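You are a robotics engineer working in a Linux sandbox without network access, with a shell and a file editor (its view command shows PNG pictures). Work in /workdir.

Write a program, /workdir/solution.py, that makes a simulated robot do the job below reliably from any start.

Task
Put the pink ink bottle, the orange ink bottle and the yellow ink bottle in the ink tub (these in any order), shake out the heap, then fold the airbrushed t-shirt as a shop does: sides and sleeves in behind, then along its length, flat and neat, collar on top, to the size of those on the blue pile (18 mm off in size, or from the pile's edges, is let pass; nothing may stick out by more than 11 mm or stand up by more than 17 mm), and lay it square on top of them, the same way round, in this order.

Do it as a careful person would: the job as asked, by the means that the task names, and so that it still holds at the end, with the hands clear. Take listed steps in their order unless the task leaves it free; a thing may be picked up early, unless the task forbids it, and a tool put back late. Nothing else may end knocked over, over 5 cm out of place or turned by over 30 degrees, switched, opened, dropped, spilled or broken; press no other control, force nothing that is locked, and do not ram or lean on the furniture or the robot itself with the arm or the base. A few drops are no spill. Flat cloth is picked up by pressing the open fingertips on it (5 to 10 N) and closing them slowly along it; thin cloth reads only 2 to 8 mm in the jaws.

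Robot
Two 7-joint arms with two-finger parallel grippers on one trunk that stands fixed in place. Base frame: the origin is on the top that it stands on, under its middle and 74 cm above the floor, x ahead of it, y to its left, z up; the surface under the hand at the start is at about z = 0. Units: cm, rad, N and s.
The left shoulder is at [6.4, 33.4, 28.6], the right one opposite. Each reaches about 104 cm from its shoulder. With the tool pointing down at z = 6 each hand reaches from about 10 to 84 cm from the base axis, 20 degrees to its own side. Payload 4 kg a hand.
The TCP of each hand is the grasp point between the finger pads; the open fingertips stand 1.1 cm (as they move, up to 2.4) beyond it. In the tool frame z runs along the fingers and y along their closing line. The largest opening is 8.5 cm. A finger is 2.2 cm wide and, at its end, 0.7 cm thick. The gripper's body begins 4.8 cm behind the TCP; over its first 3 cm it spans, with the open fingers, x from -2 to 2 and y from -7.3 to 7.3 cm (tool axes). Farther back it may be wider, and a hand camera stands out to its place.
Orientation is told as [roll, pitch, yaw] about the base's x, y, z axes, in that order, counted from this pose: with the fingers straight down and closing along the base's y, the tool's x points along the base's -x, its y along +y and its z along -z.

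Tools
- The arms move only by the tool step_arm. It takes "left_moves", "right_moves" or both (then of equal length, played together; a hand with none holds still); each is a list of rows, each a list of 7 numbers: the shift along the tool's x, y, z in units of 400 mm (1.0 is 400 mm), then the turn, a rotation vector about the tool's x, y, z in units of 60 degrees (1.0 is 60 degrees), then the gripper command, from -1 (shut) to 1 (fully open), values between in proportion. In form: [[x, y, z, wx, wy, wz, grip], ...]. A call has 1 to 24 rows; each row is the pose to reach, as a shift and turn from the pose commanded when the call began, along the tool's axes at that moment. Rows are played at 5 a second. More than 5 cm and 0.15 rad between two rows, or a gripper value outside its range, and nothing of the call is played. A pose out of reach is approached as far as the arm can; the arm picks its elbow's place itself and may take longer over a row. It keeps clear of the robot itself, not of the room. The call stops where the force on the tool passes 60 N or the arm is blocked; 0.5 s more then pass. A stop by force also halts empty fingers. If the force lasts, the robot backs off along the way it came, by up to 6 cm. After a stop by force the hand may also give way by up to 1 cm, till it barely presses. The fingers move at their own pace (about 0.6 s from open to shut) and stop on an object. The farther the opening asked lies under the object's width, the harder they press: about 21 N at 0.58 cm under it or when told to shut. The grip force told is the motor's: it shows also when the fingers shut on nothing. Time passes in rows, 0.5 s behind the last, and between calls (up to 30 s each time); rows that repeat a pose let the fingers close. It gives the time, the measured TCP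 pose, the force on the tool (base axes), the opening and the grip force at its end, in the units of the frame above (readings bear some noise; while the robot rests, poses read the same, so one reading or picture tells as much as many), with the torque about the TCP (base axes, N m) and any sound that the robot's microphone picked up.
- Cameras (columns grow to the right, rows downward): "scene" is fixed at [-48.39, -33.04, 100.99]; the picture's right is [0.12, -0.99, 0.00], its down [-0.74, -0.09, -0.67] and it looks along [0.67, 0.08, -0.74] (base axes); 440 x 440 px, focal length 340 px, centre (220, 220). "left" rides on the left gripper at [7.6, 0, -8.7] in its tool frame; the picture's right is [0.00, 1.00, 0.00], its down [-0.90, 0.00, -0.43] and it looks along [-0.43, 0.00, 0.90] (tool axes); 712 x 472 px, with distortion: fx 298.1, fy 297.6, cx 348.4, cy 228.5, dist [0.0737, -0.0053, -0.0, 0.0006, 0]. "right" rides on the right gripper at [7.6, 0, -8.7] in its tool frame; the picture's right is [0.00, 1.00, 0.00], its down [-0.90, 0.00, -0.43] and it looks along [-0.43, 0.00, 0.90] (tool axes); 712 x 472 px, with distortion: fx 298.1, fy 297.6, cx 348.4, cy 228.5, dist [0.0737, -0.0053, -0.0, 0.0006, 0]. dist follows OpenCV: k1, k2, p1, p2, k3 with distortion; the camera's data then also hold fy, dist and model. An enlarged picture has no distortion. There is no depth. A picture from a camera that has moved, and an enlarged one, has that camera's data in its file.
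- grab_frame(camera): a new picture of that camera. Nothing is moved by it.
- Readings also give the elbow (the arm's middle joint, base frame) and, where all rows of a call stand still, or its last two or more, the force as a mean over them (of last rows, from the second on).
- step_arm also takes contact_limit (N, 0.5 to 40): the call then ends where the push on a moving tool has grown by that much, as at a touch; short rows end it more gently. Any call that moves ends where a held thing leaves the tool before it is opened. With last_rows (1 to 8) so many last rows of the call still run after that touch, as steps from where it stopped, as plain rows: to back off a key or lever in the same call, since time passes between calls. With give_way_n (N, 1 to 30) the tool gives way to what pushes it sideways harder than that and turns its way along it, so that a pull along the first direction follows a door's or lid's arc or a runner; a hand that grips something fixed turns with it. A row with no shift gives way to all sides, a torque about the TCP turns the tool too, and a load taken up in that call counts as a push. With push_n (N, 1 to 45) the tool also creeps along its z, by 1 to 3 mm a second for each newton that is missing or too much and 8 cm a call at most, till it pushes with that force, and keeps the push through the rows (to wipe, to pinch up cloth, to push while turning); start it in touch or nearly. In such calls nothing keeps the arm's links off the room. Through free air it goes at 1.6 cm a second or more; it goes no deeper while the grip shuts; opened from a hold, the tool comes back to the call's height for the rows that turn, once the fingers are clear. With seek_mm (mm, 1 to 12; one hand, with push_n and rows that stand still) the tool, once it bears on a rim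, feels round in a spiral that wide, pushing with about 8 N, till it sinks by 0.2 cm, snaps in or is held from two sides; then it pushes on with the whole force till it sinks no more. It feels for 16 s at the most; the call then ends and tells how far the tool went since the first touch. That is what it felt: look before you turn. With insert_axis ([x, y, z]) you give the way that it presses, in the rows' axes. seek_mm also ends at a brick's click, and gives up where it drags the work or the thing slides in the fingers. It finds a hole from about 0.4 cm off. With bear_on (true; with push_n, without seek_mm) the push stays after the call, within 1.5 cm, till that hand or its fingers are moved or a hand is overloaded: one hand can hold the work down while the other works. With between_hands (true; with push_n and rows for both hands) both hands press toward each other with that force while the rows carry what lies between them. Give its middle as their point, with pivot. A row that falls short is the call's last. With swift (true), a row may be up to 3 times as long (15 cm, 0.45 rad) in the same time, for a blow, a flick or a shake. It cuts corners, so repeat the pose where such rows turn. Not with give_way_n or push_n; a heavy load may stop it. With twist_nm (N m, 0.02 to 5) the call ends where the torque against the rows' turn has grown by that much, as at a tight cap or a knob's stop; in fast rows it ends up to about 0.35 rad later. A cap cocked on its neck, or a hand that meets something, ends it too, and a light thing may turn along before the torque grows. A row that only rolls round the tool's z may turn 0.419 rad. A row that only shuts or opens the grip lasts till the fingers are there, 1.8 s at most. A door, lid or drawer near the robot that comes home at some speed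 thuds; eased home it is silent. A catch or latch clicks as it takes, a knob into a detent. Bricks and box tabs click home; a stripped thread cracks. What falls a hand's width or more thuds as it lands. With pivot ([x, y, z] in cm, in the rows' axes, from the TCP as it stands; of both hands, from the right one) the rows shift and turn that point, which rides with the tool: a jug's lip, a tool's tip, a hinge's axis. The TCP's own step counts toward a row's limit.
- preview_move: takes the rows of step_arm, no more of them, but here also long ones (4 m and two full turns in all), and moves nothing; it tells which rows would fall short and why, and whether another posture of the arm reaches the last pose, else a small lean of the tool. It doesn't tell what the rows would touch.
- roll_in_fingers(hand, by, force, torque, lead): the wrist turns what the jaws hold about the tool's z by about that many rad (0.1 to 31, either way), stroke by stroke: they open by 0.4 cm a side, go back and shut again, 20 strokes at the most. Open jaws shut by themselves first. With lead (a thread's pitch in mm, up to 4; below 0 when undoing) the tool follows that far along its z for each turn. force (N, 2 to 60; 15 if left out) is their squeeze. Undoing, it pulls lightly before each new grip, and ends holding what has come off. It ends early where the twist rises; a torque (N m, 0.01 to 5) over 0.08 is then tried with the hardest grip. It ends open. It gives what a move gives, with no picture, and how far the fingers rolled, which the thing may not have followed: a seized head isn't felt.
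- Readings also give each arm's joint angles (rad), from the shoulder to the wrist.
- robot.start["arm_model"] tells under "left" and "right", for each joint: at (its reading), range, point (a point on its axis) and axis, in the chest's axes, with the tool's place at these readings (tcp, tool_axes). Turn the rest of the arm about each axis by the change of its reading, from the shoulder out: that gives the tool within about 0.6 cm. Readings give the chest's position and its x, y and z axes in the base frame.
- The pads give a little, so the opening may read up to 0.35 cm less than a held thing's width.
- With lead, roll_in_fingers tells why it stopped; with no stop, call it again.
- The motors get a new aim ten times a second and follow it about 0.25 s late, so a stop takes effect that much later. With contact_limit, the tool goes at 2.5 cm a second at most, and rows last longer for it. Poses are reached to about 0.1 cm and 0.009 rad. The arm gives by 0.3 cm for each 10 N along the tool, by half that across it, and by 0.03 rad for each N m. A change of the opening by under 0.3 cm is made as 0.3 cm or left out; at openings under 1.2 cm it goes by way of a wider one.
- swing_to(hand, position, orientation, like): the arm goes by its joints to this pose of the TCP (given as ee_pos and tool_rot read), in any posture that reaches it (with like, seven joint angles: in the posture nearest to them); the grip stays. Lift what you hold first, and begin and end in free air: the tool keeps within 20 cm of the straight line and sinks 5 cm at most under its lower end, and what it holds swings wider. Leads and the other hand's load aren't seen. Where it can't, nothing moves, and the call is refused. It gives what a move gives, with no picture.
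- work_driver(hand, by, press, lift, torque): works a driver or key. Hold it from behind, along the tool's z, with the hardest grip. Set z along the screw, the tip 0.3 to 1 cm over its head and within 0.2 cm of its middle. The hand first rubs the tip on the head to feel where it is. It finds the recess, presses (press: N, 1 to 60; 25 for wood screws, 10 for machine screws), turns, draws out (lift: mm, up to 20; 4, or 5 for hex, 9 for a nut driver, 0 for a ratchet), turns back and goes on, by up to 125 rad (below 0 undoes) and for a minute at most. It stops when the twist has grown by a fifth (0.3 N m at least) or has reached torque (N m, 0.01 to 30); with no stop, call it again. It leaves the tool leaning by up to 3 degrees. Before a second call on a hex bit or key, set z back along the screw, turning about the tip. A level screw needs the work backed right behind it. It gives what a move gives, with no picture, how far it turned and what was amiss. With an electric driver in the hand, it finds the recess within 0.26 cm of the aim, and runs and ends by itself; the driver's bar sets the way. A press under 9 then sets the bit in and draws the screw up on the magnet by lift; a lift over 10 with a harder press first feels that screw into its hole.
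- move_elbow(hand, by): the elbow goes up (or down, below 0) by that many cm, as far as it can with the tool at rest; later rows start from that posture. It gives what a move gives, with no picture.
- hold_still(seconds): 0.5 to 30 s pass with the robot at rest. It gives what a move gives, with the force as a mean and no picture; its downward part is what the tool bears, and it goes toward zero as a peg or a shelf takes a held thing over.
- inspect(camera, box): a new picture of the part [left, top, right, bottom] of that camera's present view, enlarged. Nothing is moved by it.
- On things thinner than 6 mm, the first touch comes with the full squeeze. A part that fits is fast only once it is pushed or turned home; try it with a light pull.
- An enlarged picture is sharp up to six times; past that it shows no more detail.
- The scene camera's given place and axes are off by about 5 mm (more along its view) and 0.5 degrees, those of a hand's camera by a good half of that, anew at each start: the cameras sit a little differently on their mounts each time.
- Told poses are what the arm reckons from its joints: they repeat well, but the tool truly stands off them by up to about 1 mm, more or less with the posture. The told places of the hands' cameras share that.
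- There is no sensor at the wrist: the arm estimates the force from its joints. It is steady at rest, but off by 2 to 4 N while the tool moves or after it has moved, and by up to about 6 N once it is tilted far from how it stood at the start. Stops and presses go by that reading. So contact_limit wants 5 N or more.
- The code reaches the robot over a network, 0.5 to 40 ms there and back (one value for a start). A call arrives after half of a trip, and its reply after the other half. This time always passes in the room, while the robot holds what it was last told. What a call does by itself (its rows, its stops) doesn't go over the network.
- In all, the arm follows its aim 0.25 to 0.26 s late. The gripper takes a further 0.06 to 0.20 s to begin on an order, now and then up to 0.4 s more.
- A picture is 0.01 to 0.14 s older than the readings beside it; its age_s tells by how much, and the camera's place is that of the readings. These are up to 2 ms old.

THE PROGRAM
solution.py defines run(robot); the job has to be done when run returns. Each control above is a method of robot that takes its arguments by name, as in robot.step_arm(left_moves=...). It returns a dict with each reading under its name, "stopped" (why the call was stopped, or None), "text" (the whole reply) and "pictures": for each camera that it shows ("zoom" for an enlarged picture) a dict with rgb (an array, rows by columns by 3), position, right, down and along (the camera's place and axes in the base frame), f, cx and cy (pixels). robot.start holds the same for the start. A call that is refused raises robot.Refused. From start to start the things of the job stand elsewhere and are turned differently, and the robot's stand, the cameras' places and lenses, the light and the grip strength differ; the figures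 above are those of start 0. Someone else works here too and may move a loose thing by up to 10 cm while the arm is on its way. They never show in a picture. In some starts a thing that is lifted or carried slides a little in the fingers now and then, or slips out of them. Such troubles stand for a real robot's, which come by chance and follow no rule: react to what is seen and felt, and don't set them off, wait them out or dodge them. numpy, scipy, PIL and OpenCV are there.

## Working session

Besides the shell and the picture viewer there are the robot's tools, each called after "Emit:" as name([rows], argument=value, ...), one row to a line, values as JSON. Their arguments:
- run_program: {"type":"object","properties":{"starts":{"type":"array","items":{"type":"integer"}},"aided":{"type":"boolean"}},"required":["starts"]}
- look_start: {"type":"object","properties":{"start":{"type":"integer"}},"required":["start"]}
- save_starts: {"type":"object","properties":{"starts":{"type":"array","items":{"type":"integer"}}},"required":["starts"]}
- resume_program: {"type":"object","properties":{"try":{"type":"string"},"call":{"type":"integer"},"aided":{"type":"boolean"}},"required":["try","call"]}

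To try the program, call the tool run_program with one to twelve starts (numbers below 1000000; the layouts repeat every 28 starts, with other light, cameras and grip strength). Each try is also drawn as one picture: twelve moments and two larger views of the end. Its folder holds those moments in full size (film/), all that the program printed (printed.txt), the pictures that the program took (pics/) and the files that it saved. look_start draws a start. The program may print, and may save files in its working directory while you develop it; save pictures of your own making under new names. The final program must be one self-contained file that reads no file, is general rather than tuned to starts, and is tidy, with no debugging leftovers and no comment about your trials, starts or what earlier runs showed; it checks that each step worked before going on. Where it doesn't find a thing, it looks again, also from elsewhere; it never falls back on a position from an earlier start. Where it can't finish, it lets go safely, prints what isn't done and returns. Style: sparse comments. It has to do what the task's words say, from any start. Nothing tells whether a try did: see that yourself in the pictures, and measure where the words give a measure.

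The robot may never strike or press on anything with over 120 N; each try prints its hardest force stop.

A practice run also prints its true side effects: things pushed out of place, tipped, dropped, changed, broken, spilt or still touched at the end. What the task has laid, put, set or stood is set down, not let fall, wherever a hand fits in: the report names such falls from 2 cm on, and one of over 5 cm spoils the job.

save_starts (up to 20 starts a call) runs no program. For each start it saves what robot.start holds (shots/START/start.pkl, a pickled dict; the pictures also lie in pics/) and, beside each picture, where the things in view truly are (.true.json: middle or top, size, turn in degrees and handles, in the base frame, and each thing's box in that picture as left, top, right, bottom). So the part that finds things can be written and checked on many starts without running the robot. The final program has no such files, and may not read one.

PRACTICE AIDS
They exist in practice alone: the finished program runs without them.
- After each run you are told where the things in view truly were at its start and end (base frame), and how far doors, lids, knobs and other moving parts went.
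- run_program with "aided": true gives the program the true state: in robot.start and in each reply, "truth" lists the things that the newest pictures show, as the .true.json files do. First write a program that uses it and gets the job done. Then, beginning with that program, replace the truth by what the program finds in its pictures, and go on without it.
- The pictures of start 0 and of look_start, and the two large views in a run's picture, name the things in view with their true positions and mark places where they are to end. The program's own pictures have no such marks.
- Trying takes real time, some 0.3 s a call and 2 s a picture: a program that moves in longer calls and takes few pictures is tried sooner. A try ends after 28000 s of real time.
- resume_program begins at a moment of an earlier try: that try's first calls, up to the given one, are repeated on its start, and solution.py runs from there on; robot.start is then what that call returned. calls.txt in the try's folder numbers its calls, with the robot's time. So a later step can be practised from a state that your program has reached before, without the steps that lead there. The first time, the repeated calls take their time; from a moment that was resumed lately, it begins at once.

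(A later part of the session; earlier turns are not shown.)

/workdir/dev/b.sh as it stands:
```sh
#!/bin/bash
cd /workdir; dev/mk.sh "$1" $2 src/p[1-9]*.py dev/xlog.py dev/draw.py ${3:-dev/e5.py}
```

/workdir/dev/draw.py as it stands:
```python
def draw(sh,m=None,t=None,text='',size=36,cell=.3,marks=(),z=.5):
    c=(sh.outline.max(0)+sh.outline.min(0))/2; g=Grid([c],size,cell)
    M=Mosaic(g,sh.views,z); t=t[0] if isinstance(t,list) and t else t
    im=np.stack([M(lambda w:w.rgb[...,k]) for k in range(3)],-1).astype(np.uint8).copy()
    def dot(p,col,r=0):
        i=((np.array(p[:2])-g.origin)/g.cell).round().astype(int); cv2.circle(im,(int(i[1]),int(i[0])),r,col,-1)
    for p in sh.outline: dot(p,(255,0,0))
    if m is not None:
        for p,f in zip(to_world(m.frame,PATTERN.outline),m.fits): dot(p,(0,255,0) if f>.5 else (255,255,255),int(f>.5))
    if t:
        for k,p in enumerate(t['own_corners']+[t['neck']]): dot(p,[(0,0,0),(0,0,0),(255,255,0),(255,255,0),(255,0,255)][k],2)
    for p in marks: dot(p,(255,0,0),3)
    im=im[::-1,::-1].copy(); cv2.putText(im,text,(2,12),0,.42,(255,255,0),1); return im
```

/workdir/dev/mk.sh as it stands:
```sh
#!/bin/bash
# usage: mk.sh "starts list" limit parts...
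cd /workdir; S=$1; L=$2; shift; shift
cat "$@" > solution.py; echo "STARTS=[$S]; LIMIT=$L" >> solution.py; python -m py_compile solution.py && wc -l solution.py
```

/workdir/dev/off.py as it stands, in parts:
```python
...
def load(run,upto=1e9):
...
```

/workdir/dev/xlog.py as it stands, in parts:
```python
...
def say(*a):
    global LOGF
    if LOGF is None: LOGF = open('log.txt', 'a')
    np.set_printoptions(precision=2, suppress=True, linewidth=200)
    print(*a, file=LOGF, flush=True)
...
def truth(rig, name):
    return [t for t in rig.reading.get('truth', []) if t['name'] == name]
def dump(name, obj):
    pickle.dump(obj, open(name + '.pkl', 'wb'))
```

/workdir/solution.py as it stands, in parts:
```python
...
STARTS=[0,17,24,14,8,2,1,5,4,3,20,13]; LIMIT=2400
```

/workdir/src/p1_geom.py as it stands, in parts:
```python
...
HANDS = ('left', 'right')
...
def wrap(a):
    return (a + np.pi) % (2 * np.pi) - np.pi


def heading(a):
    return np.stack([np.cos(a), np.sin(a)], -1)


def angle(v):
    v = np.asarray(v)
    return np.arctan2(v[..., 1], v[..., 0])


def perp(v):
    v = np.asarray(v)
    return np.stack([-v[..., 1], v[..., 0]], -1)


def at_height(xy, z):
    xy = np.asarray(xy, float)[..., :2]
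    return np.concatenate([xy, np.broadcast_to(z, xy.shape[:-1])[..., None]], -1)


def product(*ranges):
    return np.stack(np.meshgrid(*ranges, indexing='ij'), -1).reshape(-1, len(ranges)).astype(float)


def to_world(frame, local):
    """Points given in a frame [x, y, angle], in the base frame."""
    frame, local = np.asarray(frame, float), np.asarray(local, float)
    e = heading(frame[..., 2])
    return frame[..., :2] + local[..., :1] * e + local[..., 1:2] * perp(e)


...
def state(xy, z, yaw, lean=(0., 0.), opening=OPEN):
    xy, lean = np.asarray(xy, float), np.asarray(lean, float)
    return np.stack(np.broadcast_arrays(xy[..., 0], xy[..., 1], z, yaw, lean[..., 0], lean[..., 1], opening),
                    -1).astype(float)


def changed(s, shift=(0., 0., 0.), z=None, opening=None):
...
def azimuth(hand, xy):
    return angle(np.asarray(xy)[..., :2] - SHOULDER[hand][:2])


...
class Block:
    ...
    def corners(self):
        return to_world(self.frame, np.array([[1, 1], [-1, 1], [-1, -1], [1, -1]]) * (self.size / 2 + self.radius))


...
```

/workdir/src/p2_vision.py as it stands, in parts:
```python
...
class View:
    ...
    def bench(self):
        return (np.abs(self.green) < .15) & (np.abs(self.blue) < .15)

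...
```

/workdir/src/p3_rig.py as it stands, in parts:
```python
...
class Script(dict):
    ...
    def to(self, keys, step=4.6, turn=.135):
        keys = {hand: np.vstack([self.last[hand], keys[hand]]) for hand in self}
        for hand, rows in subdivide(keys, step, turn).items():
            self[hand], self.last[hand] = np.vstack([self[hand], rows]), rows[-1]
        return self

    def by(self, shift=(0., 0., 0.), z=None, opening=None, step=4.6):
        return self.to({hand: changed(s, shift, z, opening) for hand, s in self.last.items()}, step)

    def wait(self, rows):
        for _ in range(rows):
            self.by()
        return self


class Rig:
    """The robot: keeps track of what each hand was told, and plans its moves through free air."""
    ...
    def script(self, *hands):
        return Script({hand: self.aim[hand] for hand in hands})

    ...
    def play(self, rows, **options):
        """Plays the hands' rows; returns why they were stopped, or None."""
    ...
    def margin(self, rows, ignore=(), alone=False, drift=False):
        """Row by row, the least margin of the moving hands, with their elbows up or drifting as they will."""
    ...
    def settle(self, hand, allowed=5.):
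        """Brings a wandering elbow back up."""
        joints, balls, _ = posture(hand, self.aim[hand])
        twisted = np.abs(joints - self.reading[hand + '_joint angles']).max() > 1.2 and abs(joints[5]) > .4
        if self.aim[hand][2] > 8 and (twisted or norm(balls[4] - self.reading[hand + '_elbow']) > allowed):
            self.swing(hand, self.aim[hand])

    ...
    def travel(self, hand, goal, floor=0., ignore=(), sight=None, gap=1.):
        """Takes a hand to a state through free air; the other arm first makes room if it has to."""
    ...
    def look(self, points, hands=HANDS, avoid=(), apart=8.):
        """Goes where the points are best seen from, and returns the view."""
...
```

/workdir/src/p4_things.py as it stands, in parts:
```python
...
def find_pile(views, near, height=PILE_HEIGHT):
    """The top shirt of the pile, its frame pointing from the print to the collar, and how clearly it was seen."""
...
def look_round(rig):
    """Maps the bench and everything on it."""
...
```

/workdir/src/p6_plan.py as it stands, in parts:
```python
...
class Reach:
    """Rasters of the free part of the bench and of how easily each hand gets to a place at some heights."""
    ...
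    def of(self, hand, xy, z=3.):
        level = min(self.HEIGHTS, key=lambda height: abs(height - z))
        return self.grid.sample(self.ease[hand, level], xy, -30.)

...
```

View /tmp/h.png

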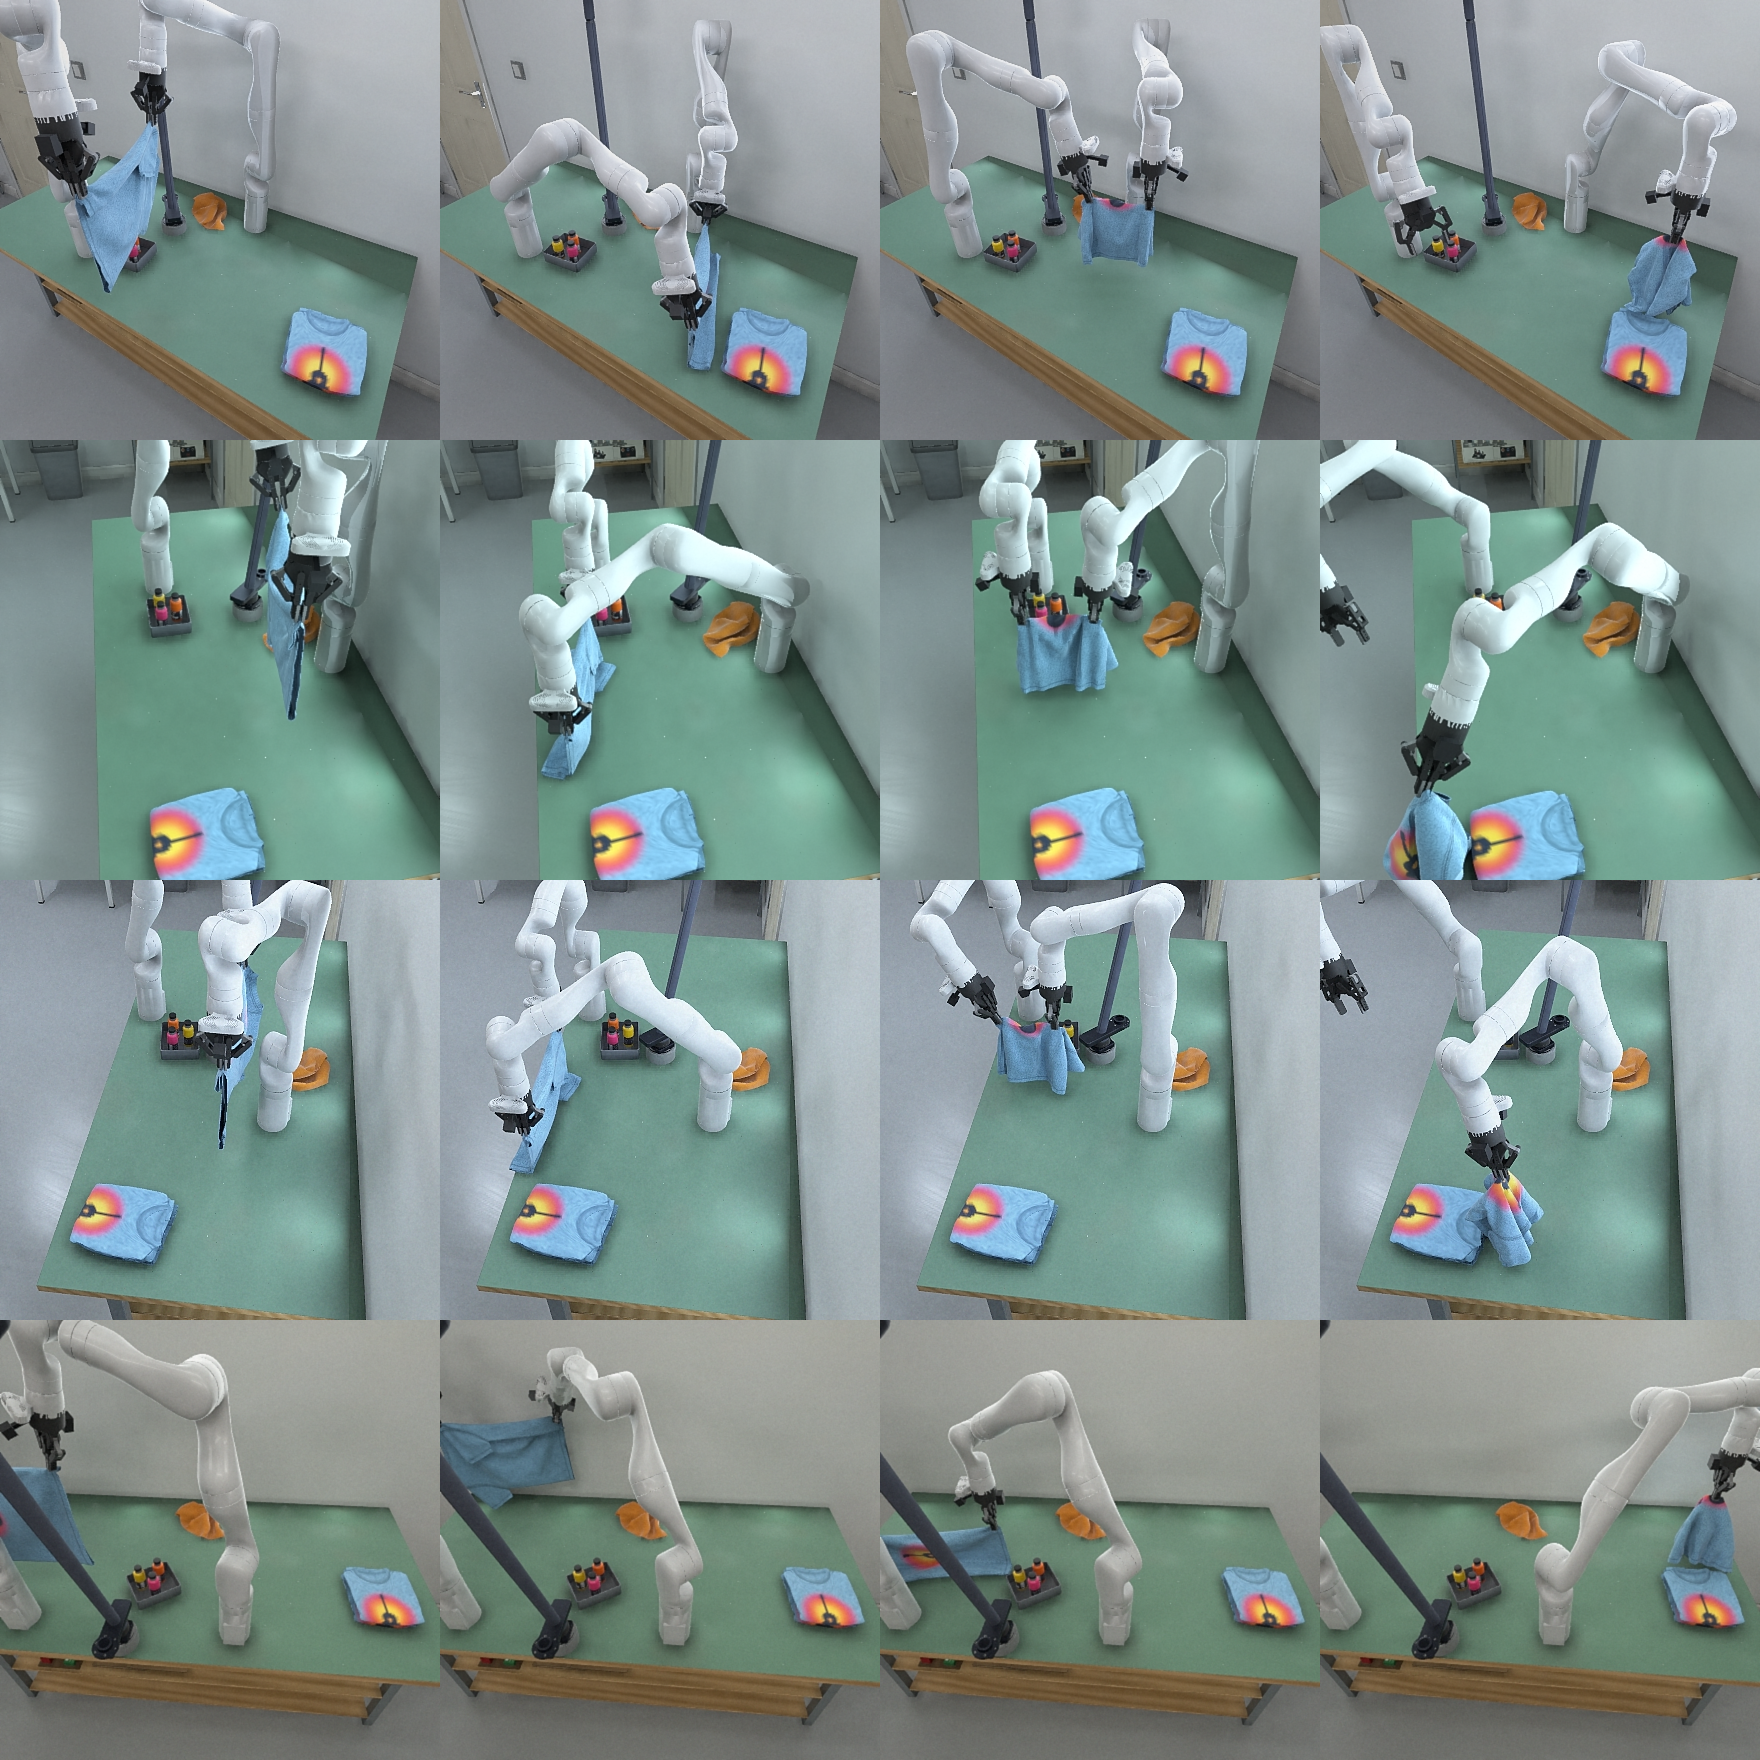

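View /tmp/h2.png

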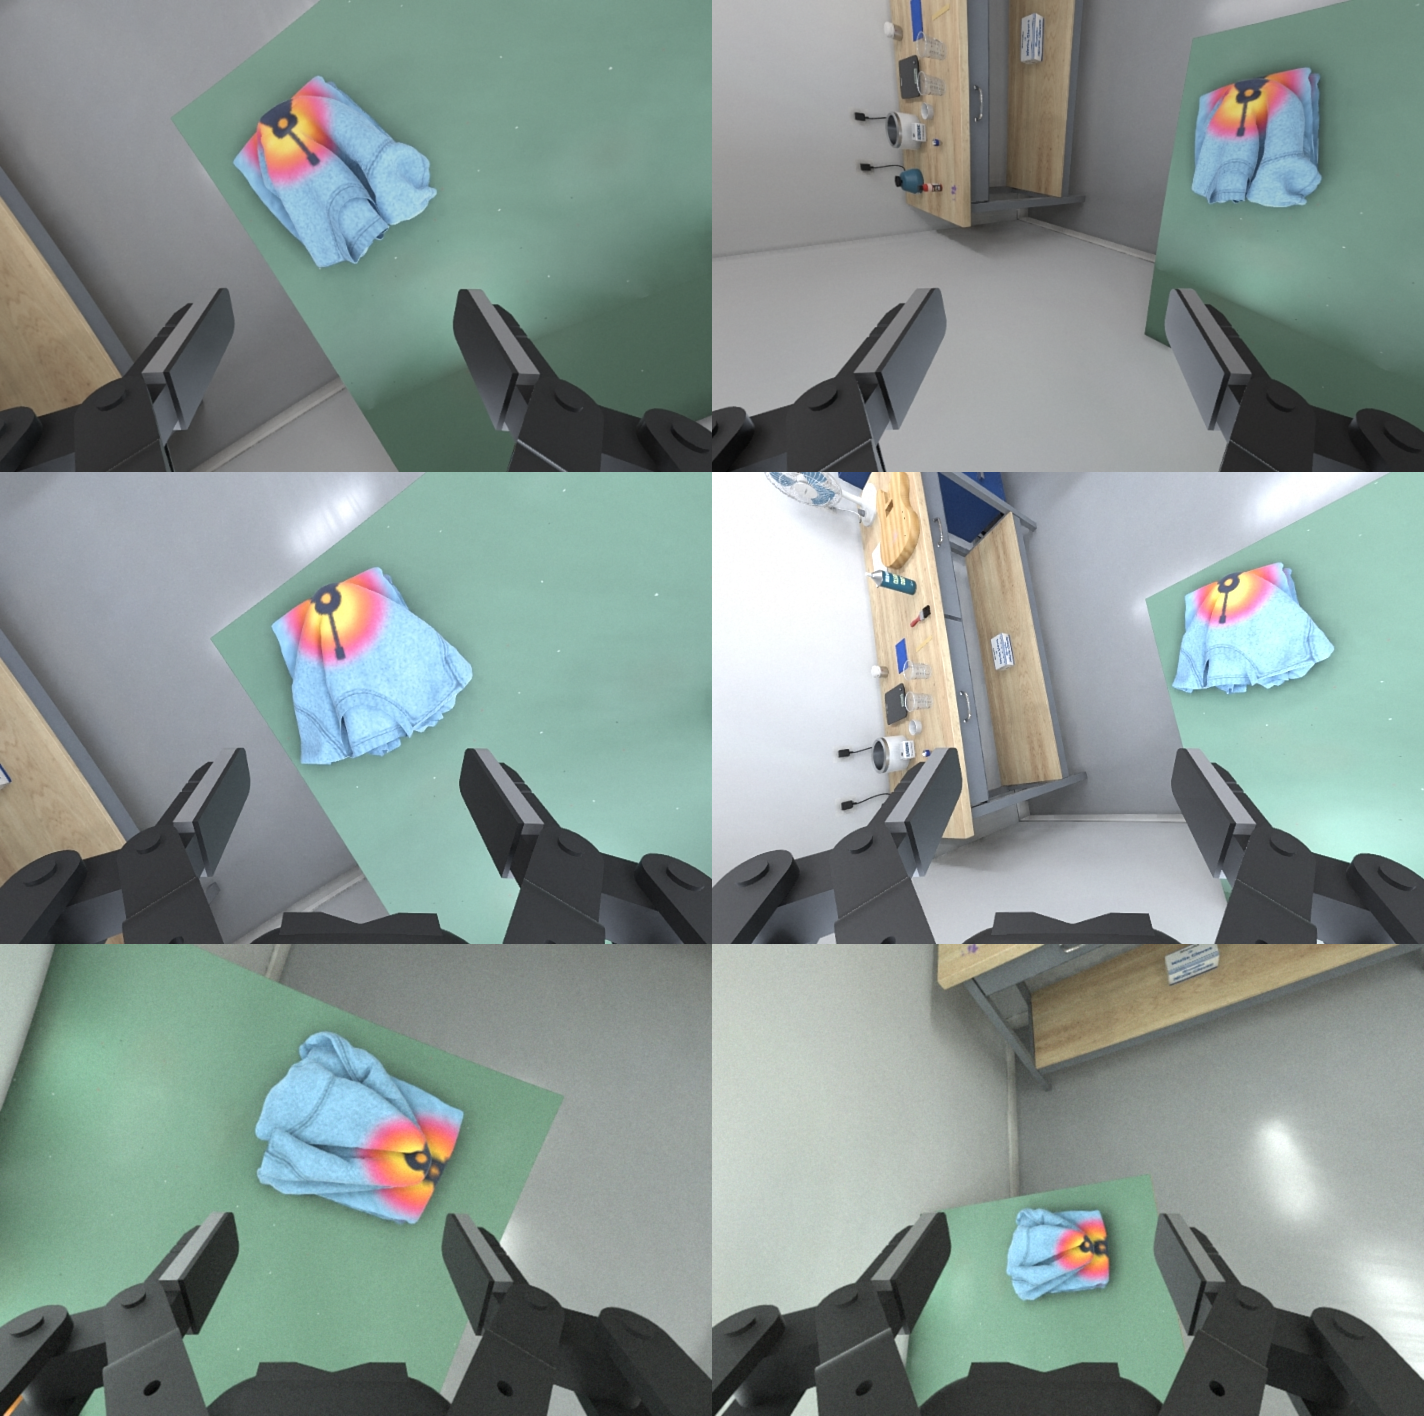

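```bash
cd /workdir
grep -h "FOLD2" runs/008_start*/log.txt; grep -n "FOLD2" runs/008_start4/log.txt; tail -30 runs/008_start4/calls.txt | cut -c1-150; cat dev/off.py dev/lib.py dev/tab.py | head -90; python - <<'EOF'
import json
for c in ('scene',):
    for x in json.load(open('/workdir/shots/24/pics/000_scene.true.json'))['things']: print(x)
EOF
```

```text
## FOLD2 161
## FOLD2 198
## FOLD2 238
## FOLD2 185
## FOLD2 224
## FOLD2 201
## FOLD2 133
## FOLD2 164
## FOLD2 189
159:## FOLD2 133
123 280.4 s step_arm
124 283.1 s step_arm
125 283.8 s step_arm
126 286.5 s step_arm
127 286.5 s grab_frame
128 289.7 s step_arm
129 292.1 s step_arm
130 295.7 s step_arm
131 298.3 s step_arm
132 298.3 s grab_frame
133 298.4 s grab_frame
134 305.2 s step_arm
135 307.3 s step_arm
136 307.3 s grab_frame
137 307.8 s grab_frame
138 313.7 s step_arm
139 316.0 s swing_to
140 316.1 s grab_frame
141 317.2 s step_arm
142 324.7 s step_arm
143 325.4 s step_arm
144 330.9 s step_arm
145 332.9 s step_arm
146 332.9 s grab_frame
147 335.7 s step_arm
148 338.1 s step_arm
149 340.7 s step_arm
150 340.8 s grab_frame
151 344.5 s step_arm
152 344.5 s grab_frame
"""offline loading of run 005 pictures, with approximate hiders"""
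import sys; sys.path.insert(0,'/workdir/dev')
from lib import *
def hand_state(p):
    A=np.array([p[k] for k in ('right','down','along')]).T@CAMERA_AXES
    tcp=np.array(p['position'])-A@CAMERA_AT
    lean=unit(A[:2,2])*np.arccos(np.clip(-A[2,2],-1,1)); yaw=angle((rot(-lean[1],lean[0],0)@A)[:2,0])
    return state(tcp,tcp[2],yaw,lean)
def load(run,upto=1e9):
    out=[];S={};col={}
    for h in HANDS: S[h]=hand_state(pic(f'{run}/pics/000_{h}.png'))
    last=None
    calls=[0,0,0]+[int(l.split()[0]) for l in open(f'{run}/calls.txt') if 'grab' in l or 'inspect' in l]
    for n,f in zip(calls,sorted(glob.glob(f'{run}/pics/*.png'),key=lambda f:int(os.path.basename(f).split('_')[0]))):
        c=os.path.basename(f)[:-4].split('_')[1]
        if int(n)>upto: break
        p=pic(f)
        if c in HANDS: S[c]=hand_state(p)
        if c=='zoom': c=last
        else: last=c
        v=View(p,c if c in HANDS else None,col.get(c)); col[c]=v.bench_colour
        hid=[MAST,[[-2,0,6,8.5]]]
        for h in HANDS:
            b=np.column_stack([posture(h,S[h])[1],BALL_RADII]); hid+=[b[:5] if h==c else b,[[*SHOULDER[h][:2],z,5.8] for z in range(2,27,6)]]
        v.hiders=np.concatenate(hid); v.n=int(n); v.name=os.path.basename(f)[:-4]; v.state=S.get(c); out.append(v)
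    return out
def survey_views(run):
    log=open(f'{run}/log.txt').read(); n=int(re.findall(r'\[(\d+) t=',log[:log.index('BENCH')])[-1])
    return load(run,n)
def show(path,layers,cols,k=1):
    L=[np.repeat(l[...,None],3,-1) if l.ndim==2 else l for l in layers]; L=[np.clip(l,0,255).astype(np.uint8) for l in L]
    h=max(l.shape[0] for l in L); w=max(l.shape[1] for l in L); L=[np.pad(l,((0,h-l.shape[0]+2),(0,w-l.shape[1]+2),(0,0)),constant_values=90) for l in L]
    while len(L)%cols: L.append(0*L[0])
    im=np.vstack([np.hstack(L[i:i+cols]) for i in range(0,len(L),cols)])
    cv2.imwrite(path,cv2.resize(im[...,::-1],None,fx=k,fy=k,interpolation=cv2.INTER_AREA if k<1 else cv2.INTER_NEAREST))
S5=[0,1,8,17,5,4,3,20,13,2,24,14]
import pickle,time,json,sys,glob,re,os,ast
def parts(*names): return ''.join(open(f'/workdir/src/{f}.py').read() for f in names)
def pic(path):
    import cv2
    p=json.load(open(path.replace('.png','.json'))); p['rgb']=cv2.imread(path)[...,::-1].copy(); return p
import sys; sys.path.insert(0,'dev')
from u import *
def green(rgb):
    im=cv2.GaussianBlur(rgb,(3,3),0).astype(np.float32)+4
    r,g,b=im[...,0],im[...,1],im[...,2]
    return (np.log(g/r)>0.10)&(np.log(g/b)>0.08)&(np.log(g*g/(r*b))>0.27)
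B=(-110,130,-130,130,2)
out={}
ims=[]
for s in range(28):
    st=pickle.load(open(f'shots/{s}/start.pkl','rb'))
    M=0
    for c in ['scene','left','right']:
        p=dict(st['pictures'][c]); p['rgb']=green(p['rgb']).astype(np.uint8)*255
        M=M|(ortho(p,*B)>127)
    M=cv2.morphologyEx(M.astype(np.uint8),cv2.MORPH_OPEN,np.ones((5,5),np.uint8))
    n,lab,stats,_=cv2.connectedComponentsWithStats(M)
    keep=[i for i in range(1,n) if stats[i,4]>400]
    r,c=np.nonzero(np.isin(lab,keep)); P=np.stack([B[1]-(r+.5)/2,B[3]-(c+.5)/2],1).astype(np.float32)
    (cx,cy),(w,h),a=cv2.minAreaRect(P)
    if w<h: w,h,a=h,w,a+90
    a=np.radians(a); l=np.array([np.cos(a),np.sin(a)]); c0=np.array([cx,cy])
    T={x['name']:np.array(x.get('centre',x.get('top'))[:2]) for x in json.load(open(f'shots/{s}/pics/000_scene.true.json'))['things']}
    if (T['airbrushed t-shirt']-c0)@l<0: l=-l
    n=np.array([-l[1],l[0]])  # towards wall
    o=c0+l*w/2+n*h/2
    f=lambda p:np.round([(o-p)@l,(o-p)@n]).astype(int).tolist()
    print(s,f'{w:.0f}x{h:.0f} ang {np.degrees(np.arctan2(l[1],l[0])):.0f} corner',o.round(),'L',f([6,33]),'R',f([6,-33]),'O',f([0,0]),{k[:6]:f(v) for k,v in T.items() if 'bottle' not in k},'cam',f(st['pictures']['scene']['position'][:2]))
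{'name': 'pink ink bottle', 'centre': [28.6, -13.3, 5.0], 'size': [3.6, 3.6, 9.9], 'yaw': 35.0, 'tilt': 0, 'foot_top_z': [0.0, 9.9], 'box': [137, 261, 151, 288]}
{'name': 'ink tub inside', 'top': [13.2, -17.6, 0.4], 'size': [14.0, 12.0], 'yaw': 52.0}
{'name': 'orange ink bottle', 'centre': [25.0, -8.2, 5.0], 'size': [3.6, 3.6, 9.9], 'yaw': 24.0, 'tilt': 0, 'foot_top_z': [0.0, 9.9], 'box': [152, 251, 165, 278]}
{'name': 'yellow ink bottle', 'centre': [16.5, -1.3, 5.0], 'size': [3.6, 3.6, 9.9], 'yaw': 59.0, 'tilt': 0, 'foot_top_z': [0.0, 9.9], 'box': [170, 233, 181, 258]}
{'name': 'airbrushed t-shirt', 'centre': [42.4, 62.4, 3.2], 'corners': [[45.5, 52.5, 0.2], [53.0, 63.3, 3.3], [43.8, 74.0, 1.4], [31.2, 55.1, 0.6]], 'top_z': 8.6, 'own_corners': [[43.8, 68.4, 0.2], [41.0, 61.3, 0.1], [32.4, 57.2, 0.8], [35.9, 66.1, 1.3]], 'lies_open': 0.19, 'neck': [31.6, 56.9, 0.4], 'box': [327, 249, 404, 295]}
{'name': 'folded t-shirt', 'centre': [66.2, 34.1, 3.1], 'size': [21.5, 24.4, 2.1], 'yaw': 56.0, 'tilt': 0, 'foot_top_z': [2.1, 4.1], 'box': [285, 308, 367, 395]}
{'name': 'folded t-shirt', 'centre': [64.5, 34.0, 1.0], 'size': [21.5, 24.4, 2.1], 'yaw': 54.0, 'tilt': 0, 'foot_top_z': [-0.2, 2.2], 'box': [281, 310, 353, 397]}
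```

```bash
cd /workdir && cat > dev/e6.py <<'EOF'
import os, re
K = int(re.search(r'start(\d+)', os.getcwd()).group(1)); NP = [0]
def piles(rig): return [(t['centre'], t['yaw']) for t in truth(rig, 'folded t-shirt')]
def run(robot):
    rig = Rig(robot)
    try:
        look_round(rig); room = rig.room
        dump('room', {k: v.__dict__ for k, v in [*rig.room.things.items(), ('bench', rig.room.bench)]})
        if not LIMIT: return
        reach = Reach(room); pile = room.things['pile']
        hand = max(HANDS, key=lambda hand: reach.of(hand, pile.corners()).min())
        def see():
            pile = room.things['pile']
            v = rig.look(at_height(to_world(pile.frame, 15 * product([-1, 0, 1], [-1, 0, 1])), 3.), [hand])
            room.things['pile'] = pile = find_pile([v], pile.xy)[0]; say('## PILE', pile.frame, pile.size, piles(rig)); return pile
        mode = STARTS.index(K) % 3
        pile = see(); d = perp(heading(pile.frame[2])); d = d * np.sign(d @ (room.bench.xy - pile.xy))
        for d in (d, -d):
            best = None
            for flip in (0, np.pi):
                xy = pile.xy - d * (pile.size[1] / 2 + 4.5 if mode < 2 else 0); az = azimuth(hand, xy)
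                s = state(xy, 1.9 if mode < 2 else 6., az + wrap(angle(d) + flip - az), d * .35 * (mode == 1))
                m = room.margin(hand, np.array([s, changed(s, 20 * d)]), ignore=('pile',)).min()
                if best is None or m > best[0]: best = m, s
            s = best[1]; say('## PUSH', mode, best)
            rig.travel(hand, changed(s, z=14)); rig.settle(hand); rig.play(rig.script(hand).to({hand: s}))
            if mode == 2: rig.play(rig.script(hand).wait(6), push_n=12); rig.aim[hand][2] -= .3
            for _ in range(3): rig.play(rig.script(hand).by(d * (5 + 3.4 / 3 * (mode < 2)), step=1.))
            rig.play(rig.script(hand).by(-d * (mode < 2)).by(z=14))
            pile.frame[:2] += 15 * d; pile = see()
    except Exception as e:
        say(traceback.format_exc()); print('error', repr(e)[:150])
EOF
dev/b.sh "6,16,18,10,11,12,7,9,19,15,21,22" 1 dev/e6.py
```

```text
2013 solution.py
```

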